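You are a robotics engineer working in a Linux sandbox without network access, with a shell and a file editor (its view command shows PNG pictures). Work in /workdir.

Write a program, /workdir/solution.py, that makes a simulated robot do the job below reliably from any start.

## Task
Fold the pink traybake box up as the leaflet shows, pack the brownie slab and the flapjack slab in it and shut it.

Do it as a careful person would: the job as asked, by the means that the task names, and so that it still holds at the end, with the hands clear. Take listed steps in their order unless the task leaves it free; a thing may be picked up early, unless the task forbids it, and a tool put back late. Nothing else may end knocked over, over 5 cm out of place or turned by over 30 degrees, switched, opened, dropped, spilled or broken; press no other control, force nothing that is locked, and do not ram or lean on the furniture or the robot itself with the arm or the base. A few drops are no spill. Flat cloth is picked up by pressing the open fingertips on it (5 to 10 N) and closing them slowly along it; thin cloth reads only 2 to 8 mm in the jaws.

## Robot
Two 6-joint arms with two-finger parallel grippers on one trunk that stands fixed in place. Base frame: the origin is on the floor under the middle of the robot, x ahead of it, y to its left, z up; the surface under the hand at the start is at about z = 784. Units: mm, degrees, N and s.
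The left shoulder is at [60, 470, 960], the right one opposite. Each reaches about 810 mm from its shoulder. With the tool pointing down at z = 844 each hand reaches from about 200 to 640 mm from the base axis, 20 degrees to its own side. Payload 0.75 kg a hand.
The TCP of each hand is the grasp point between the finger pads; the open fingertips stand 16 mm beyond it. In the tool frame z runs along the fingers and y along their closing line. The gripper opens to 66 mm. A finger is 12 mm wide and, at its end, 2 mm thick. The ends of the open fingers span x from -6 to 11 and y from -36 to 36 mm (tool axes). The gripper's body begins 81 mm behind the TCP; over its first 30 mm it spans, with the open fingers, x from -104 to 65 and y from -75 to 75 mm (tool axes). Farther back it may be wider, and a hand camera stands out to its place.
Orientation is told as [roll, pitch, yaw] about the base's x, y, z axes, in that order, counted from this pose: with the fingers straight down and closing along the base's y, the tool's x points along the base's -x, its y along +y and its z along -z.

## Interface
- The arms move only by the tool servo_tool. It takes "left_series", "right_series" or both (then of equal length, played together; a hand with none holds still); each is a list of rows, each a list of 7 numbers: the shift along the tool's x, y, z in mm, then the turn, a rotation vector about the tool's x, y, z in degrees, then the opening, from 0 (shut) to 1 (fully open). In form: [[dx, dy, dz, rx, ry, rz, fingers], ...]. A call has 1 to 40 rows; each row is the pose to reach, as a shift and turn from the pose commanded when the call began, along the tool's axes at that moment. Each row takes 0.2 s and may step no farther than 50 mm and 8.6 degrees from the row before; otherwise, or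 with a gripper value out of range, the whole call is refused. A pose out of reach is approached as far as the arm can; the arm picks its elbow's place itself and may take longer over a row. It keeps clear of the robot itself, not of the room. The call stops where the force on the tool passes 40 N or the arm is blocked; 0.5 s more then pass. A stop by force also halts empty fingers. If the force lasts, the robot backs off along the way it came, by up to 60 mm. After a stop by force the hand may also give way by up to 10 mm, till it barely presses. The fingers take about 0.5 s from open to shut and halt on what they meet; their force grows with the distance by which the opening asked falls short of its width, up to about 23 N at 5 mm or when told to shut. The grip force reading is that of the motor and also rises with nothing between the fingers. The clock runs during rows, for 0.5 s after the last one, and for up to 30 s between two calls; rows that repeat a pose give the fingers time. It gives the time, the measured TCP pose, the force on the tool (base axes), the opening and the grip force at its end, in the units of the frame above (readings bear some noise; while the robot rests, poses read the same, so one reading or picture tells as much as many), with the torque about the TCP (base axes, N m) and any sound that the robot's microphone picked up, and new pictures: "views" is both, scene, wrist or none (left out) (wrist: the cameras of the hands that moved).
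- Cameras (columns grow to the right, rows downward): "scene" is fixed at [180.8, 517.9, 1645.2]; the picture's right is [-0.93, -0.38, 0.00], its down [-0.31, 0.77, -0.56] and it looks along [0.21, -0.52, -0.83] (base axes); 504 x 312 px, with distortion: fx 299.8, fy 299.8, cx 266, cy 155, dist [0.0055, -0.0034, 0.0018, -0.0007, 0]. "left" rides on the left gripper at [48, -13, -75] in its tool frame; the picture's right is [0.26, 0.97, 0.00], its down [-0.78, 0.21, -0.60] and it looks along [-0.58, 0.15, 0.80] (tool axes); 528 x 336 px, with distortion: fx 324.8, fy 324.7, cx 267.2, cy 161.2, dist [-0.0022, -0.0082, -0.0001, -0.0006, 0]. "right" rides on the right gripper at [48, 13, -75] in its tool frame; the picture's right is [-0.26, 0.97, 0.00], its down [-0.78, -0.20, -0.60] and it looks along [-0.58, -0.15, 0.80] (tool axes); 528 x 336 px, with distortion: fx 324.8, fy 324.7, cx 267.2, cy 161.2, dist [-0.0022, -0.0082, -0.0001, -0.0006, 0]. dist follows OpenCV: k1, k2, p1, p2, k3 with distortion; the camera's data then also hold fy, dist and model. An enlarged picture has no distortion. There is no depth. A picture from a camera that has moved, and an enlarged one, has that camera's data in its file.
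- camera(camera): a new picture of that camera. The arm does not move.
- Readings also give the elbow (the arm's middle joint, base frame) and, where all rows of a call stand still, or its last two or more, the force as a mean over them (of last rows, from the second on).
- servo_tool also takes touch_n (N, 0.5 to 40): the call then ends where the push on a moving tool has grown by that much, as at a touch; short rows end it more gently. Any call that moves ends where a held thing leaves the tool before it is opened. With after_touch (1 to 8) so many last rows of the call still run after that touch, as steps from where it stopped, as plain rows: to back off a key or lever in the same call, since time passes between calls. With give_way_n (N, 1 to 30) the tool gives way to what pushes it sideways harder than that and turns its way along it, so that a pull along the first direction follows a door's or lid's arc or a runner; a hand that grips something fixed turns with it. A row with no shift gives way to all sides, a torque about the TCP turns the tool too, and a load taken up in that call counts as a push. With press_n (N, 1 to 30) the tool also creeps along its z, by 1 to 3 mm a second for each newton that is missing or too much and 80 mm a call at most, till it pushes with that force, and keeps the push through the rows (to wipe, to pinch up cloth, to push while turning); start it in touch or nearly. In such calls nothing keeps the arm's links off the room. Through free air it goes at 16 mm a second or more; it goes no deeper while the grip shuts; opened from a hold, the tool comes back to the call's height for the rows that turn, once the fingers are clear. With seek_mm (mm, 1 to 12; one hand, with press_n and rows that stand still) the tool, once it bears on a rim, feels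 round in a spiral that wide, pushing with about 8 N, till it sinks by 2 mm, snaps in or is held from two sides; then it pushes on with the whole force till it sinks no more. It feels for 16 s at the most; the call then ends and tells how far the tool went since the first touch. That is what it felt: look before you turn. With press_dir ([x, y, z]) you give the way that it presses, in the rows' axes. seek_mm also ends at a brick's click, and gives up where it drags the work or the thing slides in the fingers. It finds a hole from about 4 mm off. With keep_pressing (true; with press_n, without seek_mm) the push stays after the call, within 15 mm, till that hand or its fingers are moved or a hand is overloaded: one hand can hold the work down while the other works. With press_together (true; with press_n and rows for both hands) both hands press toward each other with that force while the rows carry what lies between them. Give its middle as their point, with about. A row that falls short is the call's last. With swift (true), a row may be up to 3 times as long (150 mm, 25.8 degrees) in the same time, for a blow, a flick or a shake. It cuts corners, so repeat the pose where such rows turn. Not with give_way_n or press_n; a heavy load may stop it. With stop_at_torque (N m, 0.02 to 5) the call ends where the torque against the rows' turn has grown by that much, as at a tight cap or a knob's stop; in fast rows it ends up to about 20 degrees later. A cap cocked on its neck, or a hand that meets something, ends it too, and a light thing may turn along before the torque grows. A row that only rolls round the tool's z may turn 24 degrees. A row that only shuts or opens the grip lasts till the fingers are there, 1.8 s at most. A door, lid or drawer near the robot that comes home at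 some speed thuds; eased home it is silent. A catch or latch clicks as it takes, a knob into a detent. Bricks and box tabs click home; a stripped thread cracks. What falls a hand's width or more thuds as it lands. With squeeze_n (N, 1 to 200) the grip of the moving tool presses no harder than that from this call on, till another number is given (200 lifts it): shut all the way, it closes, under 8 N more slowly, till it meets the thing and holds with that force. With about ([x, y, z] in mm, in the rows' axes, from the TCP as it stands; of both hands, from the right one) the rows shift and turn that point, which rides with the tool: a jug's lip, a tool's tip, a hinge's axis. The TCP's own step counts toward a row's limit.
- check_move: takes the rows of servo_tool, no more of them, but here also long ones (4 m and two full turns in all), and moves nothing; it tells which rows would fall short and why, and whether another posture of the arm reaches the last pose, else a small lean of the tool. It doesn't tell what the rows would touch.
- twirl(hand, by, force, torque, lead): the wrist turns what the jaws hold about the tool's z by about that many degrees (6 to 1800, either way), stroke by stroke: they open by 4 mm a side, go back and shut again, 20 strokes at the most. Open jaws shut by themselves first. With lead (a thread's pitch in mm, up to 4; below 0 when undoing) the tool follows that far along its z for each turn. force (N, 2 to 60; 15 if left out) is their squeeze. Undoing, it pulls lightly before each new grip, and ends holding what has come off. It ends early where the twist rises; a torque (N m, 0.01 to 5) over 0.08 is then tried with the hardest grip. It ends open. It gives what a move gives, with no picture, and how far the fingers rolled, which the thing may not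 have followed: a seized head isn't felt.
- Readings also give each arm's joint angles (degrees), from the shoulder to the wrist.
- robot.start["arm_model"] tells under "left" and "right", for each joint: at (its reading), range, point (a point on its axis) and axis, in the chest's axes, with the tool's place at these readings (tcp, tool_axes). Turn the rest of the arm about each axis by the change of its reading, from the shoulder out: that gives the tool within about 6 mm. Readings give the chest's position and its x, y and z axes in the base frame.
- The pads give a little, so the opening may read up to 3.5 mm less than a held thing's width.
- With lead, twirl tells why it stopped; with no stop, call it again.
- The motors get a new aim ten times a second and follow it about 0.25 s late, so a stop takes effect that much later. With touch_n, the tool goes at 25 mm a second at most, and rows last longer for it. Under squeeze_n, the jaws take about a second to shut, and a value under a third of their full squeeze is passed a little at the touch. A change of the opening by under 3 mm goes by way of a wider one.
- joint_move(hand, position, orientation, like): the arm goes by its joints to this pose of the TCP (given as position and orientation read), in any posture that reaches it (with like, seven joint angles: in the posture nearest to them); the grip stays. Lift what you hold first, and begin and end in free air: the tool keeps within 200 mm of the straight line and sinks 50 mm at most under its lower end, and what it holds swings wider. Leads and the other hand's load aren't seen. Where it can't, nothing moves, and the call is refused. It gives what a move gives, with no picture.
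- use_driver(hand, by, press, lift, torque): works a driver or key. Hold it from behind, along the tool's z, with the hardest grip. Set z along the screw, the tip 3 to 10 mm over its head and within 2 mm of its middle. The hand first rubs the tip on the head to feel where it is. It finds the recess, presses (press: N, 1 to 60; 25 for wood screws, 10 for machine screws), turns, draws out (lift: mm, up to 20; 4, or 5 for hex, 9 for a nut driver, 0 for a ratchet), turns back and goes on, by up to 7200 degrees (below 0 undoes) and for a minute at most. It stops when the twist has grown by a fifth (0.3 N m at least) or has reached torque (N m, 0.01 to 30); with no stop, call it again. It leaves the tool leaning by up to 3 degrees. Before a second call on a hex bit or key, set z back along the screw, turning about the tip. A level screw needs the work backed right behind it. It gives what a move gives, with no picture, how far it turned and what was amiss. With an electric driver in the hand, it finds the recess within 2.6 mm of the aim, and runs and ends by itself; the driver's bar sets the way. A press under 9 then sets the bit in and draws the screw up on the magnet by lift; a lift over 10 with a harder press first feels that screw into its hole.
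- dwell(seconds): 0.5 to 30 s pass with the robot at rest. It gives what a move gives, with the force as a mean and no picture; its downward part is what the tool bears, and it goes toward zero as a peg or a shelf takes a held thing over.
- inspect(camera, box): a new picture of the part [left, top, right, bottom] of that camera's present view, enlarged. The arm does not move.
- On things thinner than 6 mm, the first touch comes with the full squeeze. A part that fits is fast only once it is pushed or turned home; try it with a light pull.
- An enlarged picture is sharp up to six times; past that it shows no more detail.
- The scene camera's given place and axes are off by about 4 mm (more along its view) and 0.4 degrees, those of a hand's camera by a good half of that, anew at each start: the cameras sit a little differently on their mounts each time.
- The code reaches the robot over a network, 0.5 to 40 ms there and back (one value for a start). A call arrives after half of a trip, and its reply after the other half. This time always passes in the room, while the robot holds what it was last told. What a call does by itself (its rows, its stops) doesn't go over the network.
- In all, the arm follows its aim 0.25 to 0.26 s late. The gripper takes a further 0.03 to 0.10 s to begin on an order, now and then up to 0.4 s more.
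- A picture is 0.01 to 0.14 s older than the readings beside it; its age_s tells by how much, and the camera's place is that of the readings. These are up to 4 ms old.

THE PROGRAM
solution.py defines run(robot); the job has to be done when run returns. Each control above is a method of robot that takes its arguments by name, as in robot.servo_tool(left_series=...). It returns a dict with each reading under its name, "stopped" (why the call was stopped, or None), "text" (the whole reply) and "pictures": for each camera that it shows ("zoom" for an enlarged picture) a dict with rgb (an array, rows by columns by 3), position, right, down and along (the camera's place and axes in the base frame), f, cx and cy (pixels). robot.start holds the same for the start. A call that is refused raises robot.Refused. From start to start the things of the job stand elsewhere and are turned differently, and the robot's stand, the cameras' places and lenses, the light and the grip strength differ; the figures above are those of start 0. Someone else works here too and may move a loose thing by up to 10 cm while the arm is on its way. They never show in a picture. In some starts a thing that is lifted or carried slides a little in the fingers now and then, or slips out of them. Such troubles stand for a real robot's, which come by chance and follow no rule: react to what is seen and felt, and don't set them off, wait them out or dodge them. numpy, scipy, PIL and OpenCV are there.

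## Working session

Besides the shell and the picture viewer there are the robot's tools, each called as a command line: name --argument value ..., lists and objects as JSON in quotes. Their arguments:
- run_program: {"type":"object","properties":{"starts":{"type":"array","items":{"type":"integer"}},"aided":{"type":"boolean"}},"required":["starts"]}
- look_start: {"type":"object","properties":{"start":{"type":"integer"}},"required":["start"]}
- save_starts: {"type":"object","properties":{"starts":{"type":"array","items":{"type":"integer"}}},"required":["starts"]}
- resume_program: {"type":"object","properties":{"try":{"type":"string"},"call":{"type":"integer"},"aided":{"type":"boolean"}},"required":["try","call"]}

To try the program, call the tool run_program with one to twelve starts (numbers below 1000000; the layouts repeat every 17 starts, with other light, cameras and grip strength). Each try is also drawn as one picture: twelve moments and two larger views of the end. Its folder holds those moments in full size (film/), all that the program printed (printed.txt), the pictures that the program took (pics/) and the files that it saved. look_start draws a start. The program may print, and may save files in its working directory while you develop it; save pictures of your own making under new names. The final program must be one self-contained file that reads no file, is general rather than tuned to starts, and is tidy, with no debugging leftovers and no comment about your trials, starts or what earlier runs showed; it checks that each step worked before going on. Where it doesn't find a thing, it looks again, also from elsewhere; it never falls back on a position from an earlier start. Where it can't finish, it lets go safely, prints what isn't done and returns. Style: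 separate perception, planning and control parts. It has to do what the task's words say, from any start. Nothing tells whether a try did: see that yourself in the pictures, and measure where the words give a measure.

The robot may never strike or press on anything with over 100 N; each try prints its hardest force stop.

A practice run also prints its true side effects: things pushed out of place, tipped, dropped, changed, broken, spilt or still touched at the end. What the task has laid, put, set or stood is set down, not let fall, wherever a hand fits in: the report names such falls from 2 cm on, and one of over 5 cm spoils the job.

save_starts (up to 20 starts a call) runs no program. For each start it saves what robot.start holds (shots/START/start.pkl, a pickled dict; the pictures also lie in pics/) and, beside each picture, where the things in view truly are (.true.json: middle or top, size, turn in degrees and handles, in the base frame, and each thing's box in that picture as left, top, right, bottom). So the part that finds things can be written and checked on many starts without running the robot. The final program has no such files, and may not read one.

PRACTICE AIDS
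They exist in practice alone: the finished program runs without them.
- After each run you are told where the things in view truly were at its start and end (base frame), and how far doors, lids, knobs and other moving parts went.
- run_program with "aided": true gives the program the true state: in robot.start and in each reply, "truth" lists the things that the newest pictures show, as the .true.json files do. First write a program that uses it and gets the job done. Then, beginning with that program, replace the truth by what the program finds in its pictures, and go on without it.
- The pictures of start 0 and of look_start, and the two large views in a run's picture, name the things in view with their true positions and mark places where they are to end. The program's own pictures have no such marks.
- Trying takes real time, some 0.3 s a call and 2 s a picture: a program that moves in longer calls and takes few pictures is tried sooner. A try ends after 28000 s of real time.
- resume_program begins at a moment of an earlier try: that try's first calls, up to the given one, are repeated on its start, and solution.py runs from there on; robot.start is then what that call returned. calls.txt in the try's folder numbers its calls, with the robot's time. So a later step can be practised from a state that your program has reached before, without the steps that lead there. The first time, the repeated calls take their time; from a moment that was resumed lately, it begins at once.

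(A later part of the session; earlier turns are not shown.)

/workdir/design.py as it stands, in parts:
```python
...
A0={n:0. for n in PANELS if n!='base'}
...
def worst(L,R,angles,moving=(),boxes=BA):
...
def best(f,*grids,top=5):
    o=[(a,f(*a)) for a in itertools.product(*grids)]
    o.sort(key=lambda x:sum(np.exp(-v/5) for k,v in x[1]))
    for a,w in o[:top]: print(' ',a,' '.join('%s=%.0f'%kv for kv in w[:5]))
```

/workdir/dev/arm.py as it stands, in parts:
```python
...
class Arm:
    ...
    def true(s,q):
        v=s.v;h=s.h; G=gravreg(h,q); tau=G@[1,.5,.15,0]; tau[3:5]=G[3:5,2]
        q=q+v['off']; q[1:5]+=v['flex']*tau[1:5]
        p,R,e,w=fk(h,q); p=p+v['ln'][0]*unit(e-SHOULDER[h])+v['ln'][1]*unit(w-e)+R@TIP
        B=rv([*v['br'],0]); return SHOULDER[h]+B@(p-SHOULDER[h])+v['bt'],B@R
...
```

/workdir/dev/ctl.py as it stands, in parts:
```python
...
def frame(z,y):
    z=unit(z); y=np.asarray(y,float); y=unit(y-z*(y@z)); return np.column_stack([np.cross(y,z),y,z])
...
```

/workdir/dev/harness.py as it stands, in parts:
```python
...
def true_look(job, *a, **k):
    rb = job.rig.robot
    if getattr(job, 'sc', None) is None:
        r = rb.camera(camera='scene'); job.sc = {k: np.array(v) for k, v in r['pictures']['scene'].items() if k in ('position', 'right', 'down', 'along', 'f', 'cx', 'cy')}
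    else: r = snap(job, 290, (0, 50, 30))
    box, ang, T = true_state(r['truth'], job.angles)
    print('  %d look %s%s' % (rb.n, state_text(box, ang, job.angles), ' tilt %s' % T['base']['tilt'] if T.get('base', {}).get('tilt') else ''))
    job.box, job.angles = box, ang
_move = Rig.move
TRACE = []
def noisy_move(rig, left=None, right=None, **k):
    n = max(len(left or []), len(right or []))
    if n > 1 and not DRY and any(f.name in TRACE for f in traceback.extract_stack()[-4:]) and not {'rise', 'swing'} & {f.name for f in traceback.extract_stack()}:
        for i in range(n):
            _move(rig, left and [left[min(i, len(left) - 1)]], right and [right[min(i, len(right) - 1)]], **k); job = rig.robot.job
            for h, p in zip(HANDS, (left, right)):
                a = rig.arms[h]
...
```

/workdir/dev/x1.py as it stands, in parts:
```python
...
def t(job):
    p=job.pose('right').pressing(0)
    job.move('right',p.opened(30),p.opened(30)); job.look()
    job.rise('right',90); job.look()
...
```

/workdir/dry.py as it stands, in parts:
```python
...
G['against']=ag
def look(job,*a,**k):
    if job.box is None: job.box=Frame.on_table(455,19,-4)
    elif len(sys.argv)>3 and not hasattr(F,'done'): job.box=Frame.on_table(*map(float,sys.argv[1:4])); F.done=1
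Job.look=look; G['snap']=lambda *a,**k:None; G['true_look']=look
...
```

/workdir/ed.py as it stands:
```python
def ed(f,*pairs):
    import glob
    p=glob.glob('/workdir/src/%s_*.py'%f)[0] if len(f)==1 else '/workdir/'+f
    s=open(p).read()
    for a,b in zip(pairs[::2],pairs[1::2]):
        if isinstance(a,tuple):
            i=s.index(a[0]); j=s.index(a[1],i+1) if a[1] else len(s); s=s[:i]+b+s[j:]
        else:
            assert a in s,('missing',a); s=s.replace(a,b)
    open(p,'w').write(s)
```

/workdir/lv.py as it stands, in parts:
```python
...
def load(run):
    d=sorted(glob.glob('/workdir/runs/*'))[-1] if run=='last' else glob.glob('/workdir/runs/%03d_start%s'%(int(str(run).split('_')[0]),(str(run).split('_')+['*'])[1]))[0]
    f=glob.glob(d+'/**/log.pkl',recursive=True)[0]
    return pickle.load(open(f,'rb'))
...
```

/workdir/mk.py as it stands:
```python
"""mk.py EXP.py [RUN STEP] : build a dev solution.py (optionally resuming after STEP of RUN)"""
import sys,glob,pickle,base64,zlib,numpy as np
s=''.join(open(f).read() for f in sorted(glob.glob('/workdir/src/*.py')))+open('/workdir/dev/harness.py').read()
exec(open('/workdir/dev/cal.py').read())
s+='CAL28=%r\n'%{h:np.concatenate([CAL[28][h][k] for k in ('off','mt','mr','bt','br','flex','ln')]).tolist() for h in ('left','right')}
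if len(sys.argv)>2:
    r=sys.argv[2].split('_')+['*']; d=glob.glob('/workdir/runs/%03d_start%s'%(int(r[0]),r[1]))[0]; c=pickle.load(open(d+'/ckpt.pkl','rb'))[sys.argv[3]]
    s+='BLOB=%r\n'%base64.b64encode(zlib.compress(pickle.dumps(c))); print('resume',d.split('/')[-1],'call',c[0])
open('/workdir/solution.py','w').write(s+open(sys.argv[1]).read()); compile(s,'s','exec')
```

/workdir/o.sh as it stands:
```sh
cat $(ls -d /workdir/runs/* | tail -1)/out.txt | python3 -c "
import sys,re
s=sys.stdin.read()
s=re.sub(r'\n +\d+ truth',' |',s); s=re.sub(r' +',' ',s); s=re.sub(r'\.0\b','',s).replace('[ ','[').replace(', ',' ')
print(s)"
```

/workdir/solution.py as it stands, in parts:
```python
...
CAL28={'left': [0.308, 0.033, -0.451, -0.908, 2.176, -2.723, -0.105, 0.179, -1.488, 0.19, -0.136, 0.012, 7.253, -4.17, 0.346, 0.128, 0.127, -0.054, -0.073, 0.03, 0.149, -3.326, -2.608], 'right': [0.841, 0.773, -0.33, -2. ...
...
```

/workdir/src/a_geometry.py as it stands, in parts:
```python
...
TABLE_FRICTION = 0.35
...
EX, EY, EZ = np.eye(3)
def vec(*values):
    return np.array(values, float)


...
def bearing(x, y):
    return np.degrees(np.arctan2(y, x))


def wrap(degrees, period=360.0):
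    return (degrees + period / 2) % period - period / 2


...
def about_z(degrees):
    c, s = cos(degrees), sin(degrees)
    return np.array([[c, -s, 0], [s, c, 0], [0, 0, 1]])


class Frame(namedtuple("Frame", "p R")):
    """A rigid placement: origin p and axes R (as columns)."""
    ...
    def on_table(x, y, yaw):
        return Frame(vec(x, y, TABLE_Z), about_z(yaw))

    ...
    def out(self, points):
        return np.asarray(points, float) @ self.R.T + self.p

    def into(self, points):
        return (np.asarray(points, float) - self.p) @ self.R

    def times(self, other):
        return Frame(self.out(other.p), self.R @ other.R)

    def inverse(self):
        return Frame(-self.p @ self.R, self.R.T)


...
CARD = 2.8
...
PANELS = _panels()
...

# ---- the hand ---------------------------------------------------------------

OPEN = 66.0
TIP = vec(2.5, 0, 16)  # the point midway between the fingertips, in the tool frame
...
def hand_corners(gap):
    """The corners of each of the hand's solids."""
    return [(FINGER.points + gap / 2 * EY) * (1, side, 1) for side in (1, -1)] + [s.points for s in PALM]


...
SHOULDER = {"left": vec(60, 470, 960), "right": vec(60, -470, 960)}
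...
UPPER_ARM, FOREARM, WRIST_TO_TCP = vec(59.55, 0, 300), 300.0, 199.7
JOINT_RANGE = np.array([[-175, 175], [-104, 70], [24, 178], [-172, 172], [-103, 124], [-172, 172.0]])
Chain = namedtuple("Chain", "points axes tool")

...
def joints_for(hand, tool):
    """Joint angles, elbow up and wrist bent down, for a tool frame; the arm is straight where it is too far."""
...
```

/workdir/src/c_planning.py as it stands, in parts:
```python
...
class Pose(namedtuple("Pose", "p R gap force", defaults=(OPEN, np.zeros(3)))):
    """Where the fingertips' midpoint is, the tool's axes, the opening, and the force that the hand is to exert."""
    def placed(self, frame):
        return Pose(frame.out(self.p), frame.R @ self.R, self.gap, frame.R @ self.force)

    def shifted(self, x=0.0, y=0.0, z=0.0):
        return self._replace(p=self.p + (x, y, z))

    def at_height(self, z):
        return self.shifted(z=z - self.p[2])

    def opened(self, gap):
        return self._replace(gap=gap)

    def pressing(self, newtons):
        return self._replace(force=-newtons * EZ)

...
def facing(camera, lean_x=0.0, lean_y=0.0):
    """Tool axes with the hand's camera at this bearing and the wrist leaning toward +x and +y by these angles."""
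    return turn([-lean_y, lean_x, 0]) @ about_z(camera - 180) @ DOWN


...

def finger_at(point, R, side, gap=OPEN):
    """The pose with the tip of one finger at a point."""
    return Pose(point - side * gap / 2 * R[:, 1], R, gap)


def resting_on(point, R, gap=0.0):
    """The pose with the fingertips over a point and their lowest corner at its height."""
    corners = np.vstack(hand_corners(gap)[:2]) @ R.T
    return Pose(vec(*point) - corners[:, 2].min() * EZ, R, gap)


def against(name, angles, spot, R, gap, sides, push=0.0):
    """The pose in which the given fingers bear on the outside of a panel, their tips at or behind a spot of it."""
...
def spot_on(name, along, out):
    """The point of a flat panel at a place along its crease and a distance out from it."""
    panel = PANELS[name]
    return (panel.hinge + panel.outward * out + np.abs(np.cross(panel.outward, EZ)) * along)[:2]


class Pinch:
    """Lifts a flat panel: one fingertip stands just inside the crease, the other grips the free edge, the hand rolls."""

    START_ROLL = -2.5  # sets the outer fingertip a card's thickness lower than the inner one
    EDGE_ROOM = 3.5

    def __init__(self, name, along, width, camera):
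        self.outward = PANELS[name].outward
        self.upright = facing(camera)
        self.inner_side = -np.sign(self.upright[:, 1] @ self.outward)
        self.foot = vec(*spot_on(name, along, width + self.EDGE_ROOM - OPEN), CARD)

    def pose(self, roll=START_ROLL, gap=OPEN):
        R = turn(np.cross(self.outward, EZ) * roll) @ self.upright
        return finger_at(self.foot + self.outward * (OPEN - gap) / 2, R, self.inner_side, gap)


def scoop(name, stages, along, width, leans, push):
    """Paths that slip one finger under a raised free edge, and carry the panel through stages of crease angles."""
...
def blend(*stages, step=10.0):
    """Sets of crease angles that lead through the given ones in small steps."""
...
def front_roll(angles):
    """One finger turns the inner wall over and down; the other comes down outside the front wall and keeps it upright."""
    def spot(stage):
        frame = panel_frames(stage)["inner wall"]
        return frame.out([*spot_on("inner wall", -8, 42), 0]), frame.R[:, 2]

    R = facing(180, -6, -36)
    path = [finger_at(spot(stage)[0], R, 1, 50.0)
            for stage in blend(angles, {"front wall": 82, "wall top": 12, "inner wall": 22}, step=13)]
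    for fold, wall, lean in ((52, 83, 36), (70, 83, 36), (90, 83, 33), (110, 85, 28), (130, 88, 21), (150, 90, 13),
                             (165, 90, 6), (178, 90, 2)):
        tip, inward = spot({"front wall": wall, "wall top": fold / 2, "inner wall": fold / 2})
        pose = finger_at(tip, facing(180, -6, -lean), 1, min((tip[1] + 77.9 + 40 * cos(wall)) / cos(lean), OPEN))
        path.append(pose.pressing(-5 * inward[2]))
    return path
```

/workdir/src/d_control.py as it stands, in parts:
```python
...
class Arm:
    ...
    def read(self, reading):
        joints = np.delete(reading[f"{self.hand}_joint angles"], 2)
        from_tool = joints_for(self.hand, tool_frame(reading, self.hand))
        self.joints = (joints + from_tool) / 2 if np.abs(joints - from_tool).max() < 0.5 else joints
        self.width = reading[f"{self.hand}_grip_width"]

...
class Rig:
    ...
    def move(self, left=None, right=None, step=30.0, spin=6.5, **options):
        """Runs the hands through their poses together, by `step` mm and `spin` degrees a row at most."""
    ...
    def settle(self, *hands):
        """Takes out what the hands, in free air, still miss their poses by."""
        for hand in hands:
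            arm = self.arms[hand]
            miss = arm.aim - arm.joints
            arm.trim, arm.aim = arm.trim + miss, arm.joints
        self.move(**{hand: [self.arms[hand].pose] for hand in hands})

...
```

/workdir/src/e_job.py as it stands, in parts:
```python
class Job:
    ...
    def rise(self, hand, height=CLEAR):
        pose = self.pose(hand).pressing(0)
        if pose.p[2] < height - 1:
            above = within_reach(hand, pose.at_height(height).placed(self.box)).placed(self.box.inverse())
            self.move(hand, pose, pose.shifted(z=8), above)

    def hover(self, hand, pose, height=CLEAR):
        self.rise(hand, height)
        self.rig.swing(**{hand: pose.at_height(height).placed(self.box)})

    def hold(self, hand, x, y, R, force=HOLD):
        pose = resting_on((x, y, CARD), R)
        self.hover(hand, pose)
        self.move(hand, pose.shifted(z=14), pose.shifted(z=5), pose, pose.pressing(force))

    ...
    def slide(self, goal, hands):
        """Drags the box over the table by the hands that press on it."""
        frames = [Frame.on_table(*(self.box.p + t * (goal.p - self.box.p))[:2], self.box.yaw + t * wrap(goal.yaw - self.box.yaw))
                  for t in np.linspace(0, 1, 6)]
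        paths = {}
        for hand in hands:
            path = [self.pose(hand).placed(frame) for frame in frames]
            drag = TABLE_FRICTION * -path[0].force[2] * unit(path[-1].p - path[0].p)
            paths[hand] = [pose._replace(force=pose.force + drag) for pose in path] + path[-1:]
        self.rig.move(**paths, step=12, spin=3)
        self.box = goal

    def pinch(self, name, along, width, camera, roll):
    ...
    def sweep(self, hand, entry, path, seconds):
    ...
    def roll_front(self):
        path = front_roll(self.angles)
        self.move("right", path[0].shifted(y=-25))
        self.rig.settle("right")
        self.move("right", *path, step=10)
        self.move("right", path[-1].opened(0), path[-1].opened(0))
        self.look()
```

View /workdir/pics/m.png

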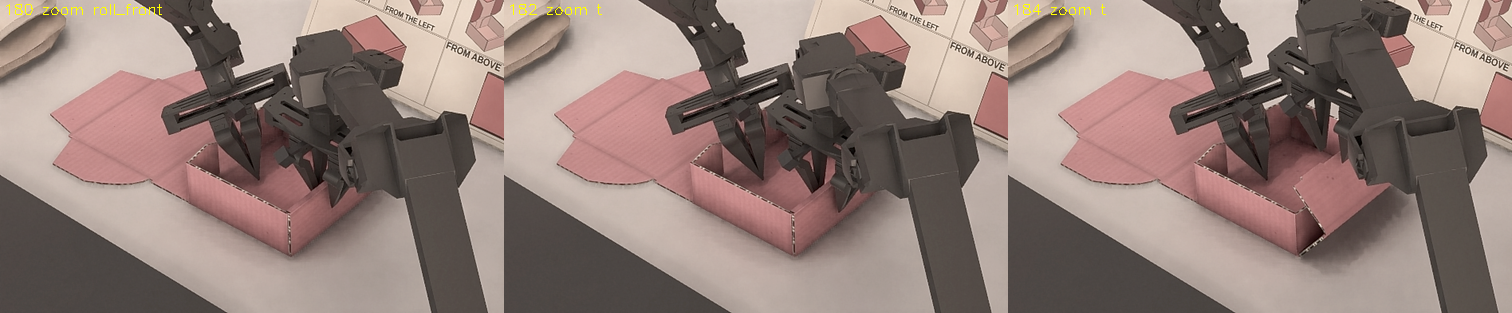

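```bash
cd /workdir && python3 -c "
import lv
for e in lv.load('last'):
    if e['call']=='servo_tool': r=e['r']; print(e['n'],r['clock'],r['right_force'],r['right_grip_width'],r['right_finger_force'],[round(x[6]*66) for x in e['kw']['right_series']])
    else:
        print([t for t in e['r']['truth'] if 'inner' in t['name']])
"
```

```text
176 437.6 [0.4, 1.1, -0.1] 49.6 0.1 [61, 55, 50, 50, 50]
177 438.7 [2.8, 1.1, -0.7] 49.6 0.0 [50, 50, 50]
178 445.1 [-2.8, -2.4, -2.2] 19.8 26.7 [50, 50, 50, 50, 50, 50, 50, 50, 50, 50, 50, 50, 44, 37, 43, 48, 51, 53, 53, 52, 48, 44, 37, 31, 26, 21, 11, 11, 11]
179 446.5 [-2.3, -3.0, -0.9] 19.7 26.1 [0, 0, 0, 0]
[{'name': 'pink traybake box inner wall', 'centre': [404.0, 17.0, 816.0], 'handles': [[404.0, 24.0, 796.0]], 'moves': 'turns', 'axis': [-1.0, -0.03, 0.0], 'pivot': [405.0, 7.0, 843.0], 'now': 64.8, 'shut_open': [90.0, 0.0]}]
181 447.9 [4.2, 6.7, 2.1] 29.9 1.2 [30, 30, 30, 30]
[{'name': 'pink traybake box inner wall', 'centre': [404.0, 19.0, 817.0], 'handles': [[404.0, 28.0, 798.0]], 'moves': 'turns', 'axis': [-1.0, -0.03, 0.0], 'pivot': [405.0, 7.0, 843.0], 'now': 59.9, 'shut_open': [90.0, 0.0]}]
183 449.9 [-2.6, -4.3, -0.9] 29.6 0.1 [30, 30, 30, 30, 30, 30, 30]
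[{'name': 'pink traybake box inner wall', 'centre': [405.0, -11.0, 857.0], 'handles': [[405.0, 5.0, 870.0]], 'moves': 'turns', 'axis': [-1.0, -0.03, 0.0], 'pivot': [406.0, -34.0, 838.0], 'now': 33.5, 'shut_open': [90.0, 0.0]}]
```

```bash
cd /workdir && cat > /tmp/e.py <<'EOF'
exec(open('/workdir/ed.py').read())
ed('c',('    for fold, wall, lean in','        tip, inward'),'''    for fold, wall, lean in ((52, 87, 36), (70, 88, 34), (90, 88, 28), (110, 88, 18), (130, 89, 8), (148, 90, -1)):
''','facing(180, -6, -lean)','facing(180, -10, -lean)','facing(180, -6, -36)','facing(180, -10, -36)','''        path.append(pose.pressing(-5 * inward[2]))
    return path
''','''        path.append(pose.pressing(-3 * inward[2]))
    return path


def wall_squeeze(lean, gap=0.0):
    return Pose(vec(-8, -71, 25), facing(180, -10, -lean), gap)
''')
ed('e','''        self.move("right", path[-1].opened(0), path[-1].opened(0))
''','''        self.move("right", wall_squeeze(2, 22).shifted(y=4), wall_squeeze(6, 12), wall_squeeze(11), wall_squeeze(5), wall_squeeze(0))
''')
EOF
python3 /tmp/e.py; cat > dev/x1.py <<'EOF'
Job.look=true_look; CALS=CAL28; VERBOSE=2
def t(job):
    for i in range(2):
        if job.rig.arms['right'].width>11:
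            for a in (14,0): job.move('right',wall_squeeze(a)); job.look()
    p=job.pose('right').pressing(0)
    job.move('right',p.opened(30),p.opened(30)); job.look()
    job.rise('right',90); job.look()
STEPS=['roll_front',t]
EOF
python3 mk.py dev/x1.py 29 bring_over && python3 dry.py
```

```text
resume 029_start28 call 175
== roll_front call 175 t 436
   roll_front:801 r:NFE=1 hands=-5
   roll_front:802 hands=5 r:NFE=-5
== t call 175 t 10
   t:911 hands=5
   t:912/rise:660 hands=5
== end call 175 t 13
```

resume_program --try "029_start28" --call 175 --aided true

```text
start 28: the program ran to its end; ended at 454 s after 13 calls; force stops 0; side effects: bake box is still touched; picture: runs/031_start28/film.png
truly, at the start (base frame, mm): pink traybake box middle [455.0, 19.0, 785.0], turned -4.0 degrees; brownie slab middle [311.0, -239.0, 793.0], turned 87.0 degrees; pink traybake box inside top [455.0, 21.0, 787.0], turned -4.0 degrees; flapjack slab middle [487.0, -265.0, 793.0], turned -16.0 degrees; pink traybake box left side middle [344.0, 28.0, 785.0], turned to -0.0 degrees (shut 90.0, open 0.0); pink traybake box left back ear middle [352.0, 130.0, 785.0], turned to 0.0 degrees (shut 90.0, open 0.0); pink traybake box left front ear middle [336.0, -75.0, 785.0], turned to -0.0 degrees (shut 90.0, open 0.0); pink traybake box back wall middle [463.0, 125.0, 785.0], turned to -0.0 degrees (shut 90.0, open 0.0); pink traybake box front wall middle [447.0, -87.0, 785.0], turned to -0.0 degrees (shut 90.0, open 0.0); pink traybake box left lid wing middle [372.0, 237.0, 785.0], turned to 0.0 degrees (shut 90.0, open 0.0); pink traybake box wall top middle [444.0, -120.0, 785.0], turned to -0.0 degrees (shut 90.0, open 0.0); pink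 traybake box lid middle [471.0, 226.0, 785.0], turned to 0.0 degrees (shut 90.0, open 0.0); pink traybake box right side middle [566.0, 10.0, 785.0], turned to -0.0 degrees (shut 90.0, open 0.0); pink traybake box inner wall middle [442.0, -152.0, 785.0], turned to 0.0 degrees (shut 90.0, open 0.0); pink traybake box right back ear middle [574.0, 113.0, 785.0], turned to 0.0 degrees (shut 90.0, open 0.0); pink traybake box right front ear middle [558.0, -92.0, 785.0], turned to -0.0 degrees (shut 90.0, open 0.0)
truly, at the end (base frame, mm): pink traybake box middle [403.0, 78.0, 785.0], turned 2.0 degrees; brownie slab middle [311.0, -239.0, 793.0], turned 87.0 degrees; pink traybake box inside top [403.0, 80.0, 787.0], turned 2.0 degrees; flapjack slab middle [487.0, -265.0, 793.0], turned -16.0 degrees; pink traybake box wall top middle [406.0, 5.0, 845.0], turned to 79.6 degrees (shut 90.0, open 0.0); pink traybake box back wall middle [399.0, 185.0, 785.0], turned to 0.2 degrees (shut 90.0, open 0.0); pink traybake box left back ear middle [347.0, 155.0, 814.0], turned to 80.1 degrees (shut 90.0, open 0.0); pink traybake box right back ear middle [452.0, 160.0, 814.0], turned to 77.3 degrees (shut 90.0, open 0.0); pink traybake box inner wall middle [405.0, 9.0, 816.0], turned to 99.6 degrees (shut 90.0, open 0.0); pink traybake box front wall middle [406.0, 2.0, 815.0], turned to 89.6 degrees (shut 90.0, open 0.0); pink traybake box right side middle [484.0, 81.0, 815.0], turned to 91.2 degrees (shut 90.0, open 0.0); pink traybake box left side middle [321.0, 75.0, 815.0], turned to 90.0 degrees (shut 90.0, open 0.0); pink traybake box lid middle [395.0, 285.0, 785.0], turned to -0.2 degrees (shut 90.0, open 0.0); pink traybake box left lid wing middle [296.0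, 285.0, 785.0], turned to 0.5 degrees (shut 90.0, open 0.0); pink traybake box right lid wing middle [494.0, 293.0, 785.0], turned to 0.1 degrees (shut 90.0, open 0.0); pink traybake box lid flap middle [392.0, 382.0, 785.0], turned to 0.0 degrees (shut 90.0, open 0.0)
truly, parts that move: pink traybake box left side turns from 90 (shut) to 0 (open) degrees: -0 at the start, -0 to 90 on the way, 90 at the end; pink traybake box left back ear turns from 90 (shut) to 0 (open) degrees: 0 at the start, 0 to 80.1 on the way, 80.1 at the end; pink traybake box left front ear turns from 90 (shut) to 0 (open) degrees: -0 at the start, -0 to 90 on the way, 89.6 at the end; pink traybake box back wall turns from 90 (shut) to 0 (open) degrees: -0 at the start, -0 to 0.2 on the way, 0.2 at the end; pink traybake box front wall turns from 90 (shut) to 0 (open) degrees: -0 at the start, -0 to 90.4 on the way, 89.6 at the end; pink traybake box left lid wing turns from 90 (shut) to 0 (open) degrees: 0 at the start, 0 to 0.5 on the way, 0.5 at the end; pink traybake box wall top turns from 90 (shut) to 0 (open) degrees: -0 at the start, -0 to 97.8 on the way, 79.6 at the end; pink traybake box lid turns from 90 (shut) to 0 (open) degrees: 0 at the start, -0.2 to 0 on the way, -0.2 at the end
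```

```bash
cd /workdir && ./o.sh | cut -c1-130; python3 lv.py last -c3
```

```text
== roll_front call 175 t 436
 176 r [-5 -188 71] err [2.1 2.2 1.4] F[0 1 0] w50
 177 r [-7 -190 69] err [-0.1 0.2 -0.5] F[1 1 -1] w50
 178 r [-6 -62 32] err [2.4 0.3 4.6] F[-1 -2 1] w32
 179 r [-5 -70 33] err [3. 0.6 7.5] F[-3 -5 -1] w14
 180 look (402.9 78.3 2.2) FR=89 WT=79 IW=90 NFE=90 FFE=90
== t call 180 t 447
 181 r [-5 -71 34] err [2.7 0.2 9. ] F[0 0 5] w12
 182 look (402.9 78.4 2.2) WT=61 IW=113
 SOUND 183 ['heard: click click']
 183 r [-5 -73 32] err [2.9 -1.7 7.2] F[-6 -10 1] w8
 184 look (402.9 78.4 2.2) WT=80 IW=100
 185 r [-6 -71 32] err [2.3 0.1 7.1] F[-2 -3 1] w30
 186 look (402.9 78.4 2.2) 
 187 r [-7 -71 86] err [1. 0.5 -3.6] F[1 1 -2] w30
 188 look (402.9 78.3 2.2) 
== end call 188 t 453

5
```

```bash
cd /workdir
cat > /tmp/d.py <<'EOF'
exec(open('/workdir/design.py').read())
import json
for s in range(17):
    T={}
    for f in glob.glob('/workdir/shots/%d/**/*.true.json'%s,recursive=True):
        j=json.load(open(f)); j=j if isinstance(j,list) else j.get('things',j)
        for t in j: T[t['name']]=t
    o=''
    for n in ('brownie slab','flapjack slab','box leaflet'):
        if n in T:
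            t=T[n]; c=np.array(t['centre']); d=c[:2]-SHOULDER['right'][:2]
            o+=' | %s %s yaw %s r%.0f rel%.0f'%(n[:3],c[:2].astype(int),t.get('turn',t.get('yaw')),np.hypot(*d),wrap(t.get('turn',t.get('yaw',0))-bearing(*d),180))
    print(s,o)
print(T['brownie slab'],[k for k in T if 'pink' not in k])
EOF
python3 /tmp/d.py
```

```text
0  | bro [ 382 -228] yaw 172.0 r403 rel-45 | fla [ 531 -239] yaw -131.0 r525 rel23
1  | bro [ 377 -137] yaw -18.0 r460 rel-64 | fla [548 -92] yaw 26.0 r617 rel-12
2  | bro [ 353 -156] yaw 9.0 r429 rel-38 | fla [ 516 -170] yaw -22.0 r546 rel-55
3  | bro [ 420 -198] yaw -69.0 r451 rel74 | fla [ 669 -210] yaw -129.0 r662 rel28
4  | bro [ 402 -182] yaw -17.0 r447 rel-57 | fla [ 556 -166] yaw 112.0 r582 rel80
5  | bro [ 400 -236] yaw 171.0 r413 rel-44 | fla [ 558 -186] yaw -142.0 r573 rel8
6  | bro [ 342 -185] yaw 34.0 r401 rel-11 | fla [ 477 -157] yaw -172.0 r521 rel-29
7  | bro [ 280 -239] yaw -98.0 r319 rel36 | fla [ 533 -222] yaw -16.0 r534 rel-44
8  | bro [ 328 -135] yaw 177.0 r429 rel-54 | fla [ 547 -148] yaw 0.0 r584 rel-33
9  | fla [ 616 -102] yaw -138.0 r667 rel9
10  | bro [ 262 -198] yaw 76.0 r339 rel23 | fla [ 554 -204] yaw -17.0 r561 rel-45
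11  | bro [ 311 -239] yaw 87.0 r341 rel44 | fla [ 487 -266] yaw -16.0 r473 rel-42
12  | bro [359 -60] yaw 11.0 r507 rel-43 | fla [492 -80] yaw 17.0 r582 rel-25
13  | bro [308 -47] yaw 98.0 r490 rel38 | fla [595 -38] yaw -132.0 r688 rel9
14  | bro [ 419 -192] yaw 17.0 r454 rel-21 | fla [ 585 -175] yaw 48.0 r602 rel19
15  | bro [ 360 -165] yaw 13.0 r428 rel-32 | fla [ 609 -148] yaw -152.0 r636 rel-2
16  | bro [ 349 -106] yaw -64.0 r465 rel64 | fla [ 648 -100] yaw 64.0 r695 rel32
{'name': 'brownie slab', 'centre': [349.0, -106.0, 793.0], 'size': [110.0, 46.0, 18.0], 'yaw': -64.0, 'tilt': 0, 'foot_top_z': [784.0, 802.0], 'box': [-11, -16, 47, -1]} ['brownie slab', 'flapjack slab']
```

```bash
cd /workdir && cat > /tmp/e.py <<'EOF'
exec(open('/workdir/ed.py').read())
ed('a','''# ---- the hand ---''','''SLABS = ("brownie", "flapjack")
SLAB = vec(46, 110, 18)  # a slab's frame lies on the table, with Y along its length

# ---- the hand ---''','''Chain = namedtuple''','''STAND_FRONT, STAND_TOP = 182.0, 833.0
Chain = namedtuple''')
ed('c','''def finger_at(''','''def ease(hand, pose):
    """The least margin, in mm or degrees, that a pose in the base frame leaves to the arm's limits and the stand."""
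    tool = Frame(pose.p - pose.R @ TIP, pose.R)
    q = joints_for(hand, tool)
    corners = np.vstack(hand_corners(pose.gap)) @ pose.R.T + pose.p
    return min(595 - np.linalg.norm(tool.out(-WRIST_TO_TCP * EZ) - SHOULDER[hand]), q[4] - 12, 120 - q[4],
               135 - abs(q[3]), 160 - abs(q[5]),
               np.maximum(corners[:, 0] - STAND_FRONT, corners[:, 2] - STAND_TOP).min() - 10)


def finger_at(''',
'''        self.foot = vec(*spot_on(name, along, width + self.EDGE_ROOM - OPEN), CARD)''','''        self.foot = vec(*spot_on(name, along, (width - OPEN) / 2), CARD)''',
'''    EDGE_ROOM = 3.5
''','')
open('/workdir/src/c_planning.py','a').write('''

def slab_grips(slab, leans, rolls):
    """Ways to grip a slab across: the frame that it is taken in, and the hand's pose in that frame."""
    return [(slab.times(Frame(np.zeros(3), about_z(flip))), resting_on((0, 2, 6), facing(camera, roll, -lean), SLAB[0]))
            for roll in rolls for lean in leans for camera in (90, -90) for flip in (0, 180)]


def wing_fold(side, angles, to):
    name = f"{side} wing"
    sx = PANELS[name].outward[0]
    stages = blend(angles, {name: to})
    return scoop(name, stages, 232, 51.3, [facing(90, 22 * sx, 14 + 4 * sx)] * len(stages), 4.0)


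def flap_fold(angles, to):
    stages = blend(angles, {"flap": to})
    return scoop("flap", stages, 0, 49.6, [facing(180, 0, 26)] * len(stages), 4.0)
''')
open('/workdir/src/e_job.py','a').write('''
    def pack_slab(self, name, x):
        place = self.box.times(Frame(vec(x, 2, CARD), np.eye(3)))
        slab, grip = max(slab_grips(self.slabs[name], (18, 23, 28), (0,)),
                         key=lambda way: min(ease("right", way[1].placed(way[0])), ease("right", way[1].shifted(z=70).placed(place)), 15))
        take = grip.placed(slab).placed(self.box.inverse()).opened(OPEN)
        put = grip.shifted(x, 2, CARD).opened(0)
        self.hover("right", take, 80)
        self.move("right", take.shifted(z=36), take.shifted(z=24))
        self.rig.settle("right")
        self.move("right", take, step=12)
        self.move("right", *[take.opened(0)] * 3, squeeze_n=10)
        self.look()
        self.hover("right", put, 82)
        self.rig.settle("right")
        self.move("right", put.shifted(z=36), put.shifted(z=24))
        self.rig.settle("right")
        self.move("right", put.pressing(2), step=8)
        self.look()
        self.move("right", *[put.opened(SLAB[0] + 5)] * 2, squeeze_n=200)
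        self.rise("right", 85)
        self.look()

    def pack(self):
        self.hover("left", Pose(vec(0, 220, 0), facing(180)))
        self.pack_slab("brownie", -28.5)
        self.pack_slab("flapjack", 27.5)

    def pull_in(self):
        grip = wall_squeeze(0, 32).at_height(36)
        self.hover("right", grip, 85)
        self.move("right", grip)
        self.move("right", grip.opened(0), grip.opened(0))
        self.slide(Frame.on_table(395, -35, 0), ["right"])
        self.move("right", grip, grip)
        self.rise("right", 85)
        self.look()

    def start_lid_creases(self):
        self.pinch("near wing", 224, 51.3, 90, 30)
        self.pinch("far wing", 224, 51.3, 90, 30)
        self.pinch("flap", 0, 49.6, 180, 30)

    def fold_lid_panels(self):
        self.hold("right", 0, 152, facing(-90, -12, -36))
        for side in ("near", "far"):
            self.moving = [f"{side} wing"]
            entry, path = wing_fold(side, self.angles, 165)
            self.sweep("left", entry, path, 10)
            self.move("left", *path[:5:-1])
            self.look()
            self.rise("left", 85)
        self.moving = ["flap"]
        entry, path = flap_fold(self.angles, 90)
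        self.sweep("left", entry, path, 1)
        self.move("left", *path[:0:-1])
        self.look()
''')
ed('e','''wall_squeeze(6, 12), wall_squeeze(11), wall_squeeze(5), wall_squeeze(0))
        self.look()
''','''wall_squeeze(6, 12))
        for _ in range(3):
            self.move("right", wall_squeeze(14), wall_squeeze(14), wall_squeeze(-2))
            if self.rig.arms["right"].width < 10.5:
                break
        self.move("right", *[wall_squeeze(0, 30)] * 2)
        self.rise("right", 90)
        self.look()
''')
ed('dev/harness.py','''    job.box, job.angles = box, ang
''','''    job.box, job.angles = box, ang
    if not hasattr(job, 'slabs'): job.slabs = {}; T = {t['name']: t for t in rb.camera(camera='scene')['truth']}
    for n in SLABS:
        t = T.get(n + ' slab')
        if t:
            f = Frame.on_table(*t['centre'][:2], t['yaw'] - 90)
            if n in job.slabs and np.linalg.norm(f.p - job.slabs[n].p) > 1.5: print('     ', n, box.into(t['centre']), 'yaw %.0f' % wrap(f.yaw - box.yaw, 180), t.get('tilt'))
            job.slabs[n] = f
''')
ed('dry.py','''def look(job,*a,**k):
''','''def look(job,*a,**k):
    job.slabs={'brownie':Frame.on_table(311,-239,-3),'flapjack':Frame.on_table(487,-265,-106)}
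''')
EOF
python3 /tmp/e.py; cat > dev/x1.py <<'EOF'
Job.look=true_look; CALS=CAL28; VERBOSE=1
STEPS=['pack','pull_in','start_lid_creases','fold_lid_panels']
EOF
python3 mk.py dev/x1.py 31 t && python3 dry.py
```

```text
resume 031_start28 call 188
== pack call 188 t 453
   hover:694/rise:691 hands=5
EXC AttributeError("'Job' object has no attribute 'slabs'") [('pack', 866), ('pack_slab', 844)]
```

```bash
cd /workdir && cat > /tmp/e.py <<'EOF'
exec(open('/workdir/ed.py').read())
ed('e','''        self.pack_slab("brownie"''','''        self.look()
        self.pack_slab("brownie"''','''            drag = TABLE_FRICTION''','''            drag = TABLE_FRICTION''')
EOF
python3 /tmp/e.py; python3 mk.py dev/x1.py 31 t && python3 dry.py
```

```text
resume 031_start28 call 188
== pack call 188 t 453
   hover:694/rise:691 hands=5
   pack:867/pack_slab:860 r:NS=-2
   pack_slab:861/rise:691 r:NS=-2
   pack:868/pack_slab:860 r:FS=-3
   pack_slab:861/rise:691 r:FS=-3
== pull_in call 188 t 62
   pull_in:874 r:NFE=-0
   pull_in:875/slide:731 r:NFE=-1
== start_lid_creases call 188 t 76
== fold_lid_panels call 188 t 133
   fold_lid_panels:886/hold:700 r:NBE=1 r:NS=2 r:FBE=4
   fold_lid_panels:890/sweep:758 l.q4=18 l.platform=19
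   sweep:759/settle:664 l.q4=18 l.platform=19
   fold_lid_panels:890/sweep:760 l.q4=16 l.platform=12
   fold_lid_panels:890/sweep:761 l.q4=18 hands=-18
   fold_lid_panels:891 hands=-18 l.q4=18
== end call 188 t 217
```

```bash
cd /workdir && cat > /tmp/d.py <<'EOF'
exec(open('/workdir/design.py').read())
A={**{n:90 for n in A0},'near back ear':78,'far back ear':78,'back wall':0,'lid':0,'flap':12,'near wing':12,'far wing':12}
def wf(side,lx,ly,gap):
    name=f"{side} wing"; sx=PANELS[name].outward[0]
    return [against(name,{name:a},spot_on(name,236,40),facing(90,np.interp(a,(60,150),(20,lx))*sx,ly),np.interp(a,(20,90),(66,gap)),[sx]) for a in (20,60,100,135,165)]
for yc in (-35,):
  B=[(405,yc,0)]
  for side in ('near','far'):
    L={k:wf(side,*k) for k in itertools.product((20,35),(16,24,30),(66,))}
    A2={**A,'near wing':95} if side=='far' else A
    print(yc,side); best(lambda l,y,c,hx,hy:worst(L[l],[resting_on((0,y,CARD),facing(c,hx,hy))],A2,[side+' wing'],B),L,(146,),(-90,90,180),(-8,0),(-24,-30),top=5)
EOF
python3 /tmp/d.py
```

```text
-35 near
  ((35, 16, 66), 146, 90, -8, -24) l.q4=2 r.reach=11 r:NBE=16 r.q5=21 hands=23
  ((20, 16, 66), 146, 90, -8, -24) l.q4=2 r.reach=11 hands=15 r:NBE=16 r.q5=21
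  ((35, 16, 66), 146, -90, -8, -24) l.q4=2 r.reach=11 r:NBE=12 hands=17 r:FBE=20
  ((35, 16, 66), 146, 180, -8, -24) l.q4=2 r:NBE=9 r.reach=11 r:FBE=17 hands=22
  ((20, 16, 66), 146, 180, -8, -24) l.q4=2 r:NBE=9 r.reach=11 hands=15 r:FBE=17
-35 far
  ((35, 16, 66), 146, 90, -8, -24) r.reach=11 r:NBE=16 r.q5=21 r:FBE=23 l.palmz=37
  ((35, 24, 66), 146, 90, -8, -24) r.reach=11 r:NBE=16 r.q5=21 r:FBE=23 l.palmz=32
  ((20, 24, 66), 146, 90, -8, -24) r.reach=11 r:NBE=16 r.q5=21 r:FBE=23 hands=32
  ((20, 30, 66), 146, 90, -8, -24) r.reach=11 r:NBE=16 r.q5=21 r:FBE=23 l.palmz=27
  ((35, 30, 66), 146, 90, -8, -24) r.reach=11 r:NBE=16 r.q5=21 r:FBE=23 l.palmz=27
```

```bash
cd /workdir && cat > /tmp/e.py <<'EOF'
exec(open('/workdir/ed.py').read())
ed('c','''    return scoop(name, stages, 232, 51.3, [facing(90, 22 * sx, 14 + 4 * sx)] * len(stages), 4.0)''',
'''    leans = [facing(90, x * sx, y) for x, y in np.linspace((20, 4), (32, 17), len(stages))]
    return scoop(name, stages, 234, 51.3, leans, 4.0)''','resting_on((0, 2, 6)','resting_on((0, 2, 7)')
ed('e','self.hold("right", 0, 152, facing(-90, -12, -36))','self.hold("right", 0, 147, facing(180, -8, -23))','Frame.on_table(395, -35, 0)','Frame.on_table(405, -35, 0)','-28.5','-27.5','", 27.5','", 26.5')
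EOF
python3 /tmp/e.py; python3 mk.py dev/x1.py 31 t && python3 dry.py
```

```text
resume 031_start28 call 188
== pack call 188 t 453
   hover:695/rise:692 hands=5
   pack:868/pack_slab:861 r:NS=-1
   pack_slab:862/rise:692 r:NS=-1
   pack:869/pack_slab:861 r:FS=-2
   pack_slab:862/rise:692 r:FS=-2
== pull_in call 188 t 62
   pull_in:875 r:NFE=-0
   pull_in:876/slide:732 r:NFE=-1
== start_lid_creases call 188 t 76
== fold_lid_panels call 188 t 133
   fold_lid_panels:891/sweep:761 l.platform=18
   fold_lid_panels:891/sweep:762 l.q4=7
   fold_lid_panels:892 l.q4=7
== end call 188 t 217
```

resume_program --try "031_start28" --call 188 --aided true

```text
start 28: the program ran to its end; ended at 527 s after 49 calls; force stops 0; side effects: brownie slab broken; flapjack slab is still touched; picture: runs/032_start28/film.png
truly, at the start (base frame, mm): pink traybake box middle [455.0, 19.0, 785.0], turned -4.0 degrees; brownie slab middle [311.0, -239.0, 793.0], turned 87.0 degrees; pink traybake box inside top [455.0, 21.0, 787.0], turned -4.0 degrees; flapjack slab middle [487.0, -265.0, 793.0], turned -16.0 degrees; pink traybake box left side middle [344.0, 28.0, 785.0], turned to -0.0 degrees (shut 90.0, open 0.0); pink traybake box left back ear middle [352.0, 130.0, 785.0], turned to 0.0 degrees (shut 90.0, open 0.0); pink traybake box left front ear middle [336.0, -75.0, 785.0], turned to -0.0 degrees (shut 90.0, open 0.0); pink traybake box back wall middle [463.0, 125.0, 785.0], turned to -0.0 degrees (shut 90.0, open 0.0); pink traybake box front wall middle [447.0, -87.0, 785.0], turned to -0.0 degrees (shut 90.0, open 0.0); pink traybake box left lid wing middle [372.0, 237.0, 785.0], turned to 0.0 degrees (shut 90.0, open 0.0); pink traybake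 box wall top middle [444.0, -120.0, 785.0], turned to -0.0 degrees (shut 90.0, open 0.0); pink traybake box lid middle [471.0, 226.0, 785.0], turned to 0.0 degrees (shut 90.0, open 0.0); pink traybake box right side middle [566.0, 10.0, 785.0], turned to -0.0 degrees (shut 90.0, open 0.0); pink traybake box inner wall middle [442.0, -152.0, 785.0], turned to 0.0 degrees (shut 90.0, open 0.0); pink traybake box right back ear middle [574.0, 113.0, 785.0], turned to 0.0 degrees (shut 90.0, open 0.0); pink traybake box right front ear middle [558.0, -92.0, 785.0], turned to -0.0 degrees (shut 90.0, open 0.0)
truly, at the end (base frame, mm): pink traybake box middle [403.0, 186.0, 785.0], turned 11.0 degrees; brownie slab middle [376.0, 182.0, 796.0], turned 101.0 degrees; pink traybake box inside top [403.0, 188.0, 787.0], turned 11.0 degrees; flapjack slab middle [432.0, 77.0, 827.0], turned 94.0 degrees; pink traybake box front wall middle [418.0, 111.0, 815.0], turned to 89.6 degrees (shut 90.0, open 0.0); pink traybake box inner wall middle [417.0, 118.0, 816.0], turned to 98.9 degrees (shut 90.0, open 0.0); pink traybake box wall top middle [418.0, 114.0, 845.0], turned to 80.3 degrees (shut 90.0, open 0.0); pink traybake box right back ear middle [439.0, 275.0, 814.0], turned to 77.2 degrees (shut 90.0, open 0.0); pink traybake box left back ear middle [336.0, 253.0, 815.0], turned to 80.0 degrees (shut 90.0, open 0.0); pink traybake box back wall middle [382.0, 290.0, 785.0], turned to 0.0 degrees (shut 90.0, open 0.0); pink traybake box right side middle [483.0, 202.0, 815.0], turned to 91.2 degrees (shut 90.0, open 0.0); pink traybake box left side middle [323.0, 170.0, 815.0], turned to 90.0 degrees (shut 90.0, open 0.0); pink traybake box lid middle [363.0, 389.0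, 785.0], turned to 0.0 degrees (shut 90.0, open 0.0); pink traybake box right lid wing middle [459.0, 412.0, 785.0], turned to 0.1 degrees (shut 90.0, open 0.0); pink traybake box left lid wing middle [264.0, 373.0, 785.0], turned to 0.5 degrees (shut 90.0, open 0.0); pink traybake box lid flap middle [344.0, 484.0, 785.0], turned to -0.1 degrees (shut 90.0, open 0.0)
truly, parts that move: pink traybake box left side turns from 90 (shut) to 0 (open) degrees: -0 at the start, -0 to 90 on the way, 90 at the end; pink traybake box left back ear turns from 90 (shut) to 0 (open) degrees: 0 at the start, 0 to 80.1 on the way, 80 at the end; pink traybake box left front ear turns from 90 (shut) to 0 (open) degrees: -0 at the start, -0 to 90 on the way, 89.6 at the end; pink traybake box back wall turns from 90 (shut) to 0 (open) degrees: -0 at the start, -0 to 0.2 on the way, 0 at the end; pink traybake box front wall turns from 90 (shut) to 0 (open) degrees: -0 at the start, -0 to 90.4 on the way, 89.6 at the end; pink traybake box left lid wing turns from 90 (shut) to 0 (open) degrees: 0 at the start, 0 to 0.5 on the way, 0.5 at the end; pink traybake box wall top turns from 90 (shut) to 0 (open) degrees: -0 at the start, -0 to 97.8 on the way, 80.3 at the end; pink traybake box lid turns from 90 (shut) to 0 (open) degrees: 0 at the start, -0.2 to 0 on the way, 0 at the end
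```

```bash
cd /workdir && ./o.sh | cut -c1-150; python3 lv.py last -c4 -s0.7
```

```text
== pack call 188 t 453
 189 l [-6 29 107] err [-0.9 1.7 -2.8] F[1 -1 -1] w0
 191 l [-2 221 106] err [-2.2 0.8 -4.5] F[3 -2 -1] w66
 192 look (403.2 75.5 2.2) 
 196 r [-105 -310 77] err [-1. -1.5 -2.8] F[1 1 -2] w66
 201 look (403.2 75.5 2.2) 
 brownie [-107.1 -309.7 9. ] yaw -5 0
 205 r [-28 4 33] err [-0.3 0. -3.3] F[1 1 -1] w32
 208 look (403.2 75.6 2.2) 
 brownie [-27.1 3.5 13. ] yaw -0 0
 209 r [-24 6 17] err [3. 2.2 5.3] F[2 4 0] w51
 210 r [-25 4 92] err [2.9 0.4 7.3] F[-2 -4 -1] w51
 211 look (403.2 75.6 2.2) 
 218 r [75 -345 84] err [2.1 -0.4 3.6] F[1 0 0] w66
 219 r [75 -343 35] err [2.6 1.1 1.6] F[0 0 -1] w66
 223 look (403.2 75.5 2.2) 
 flapjack [71.9 -345.5 9. ] yaw 72 0
 233 r [29 3 41] err [2.6 -1.4 4.3] F[1 -1 3] w44
 234 r [30 3 40] err [3.4 -0.5 3.6] F[5 1 7] w44
 235 r [29 4 17] err [2.2 0. 4.3] F[-3 -5 4] w41
 236 look (403.2 186.1 11.3) 
 brownie [-27.5 1.4 12. ] yaw -0 0
 flapjack [6.8 -112.6 43. ] yaw -7 41
EXC Trouble("the right hand can't reach that far") [('pack' 869) ('pack_slab' 861) ('move' 686) ('noisy_move' 976) ('move' 584)]
 237 look (403.2 186.1 11.3) 

8
```

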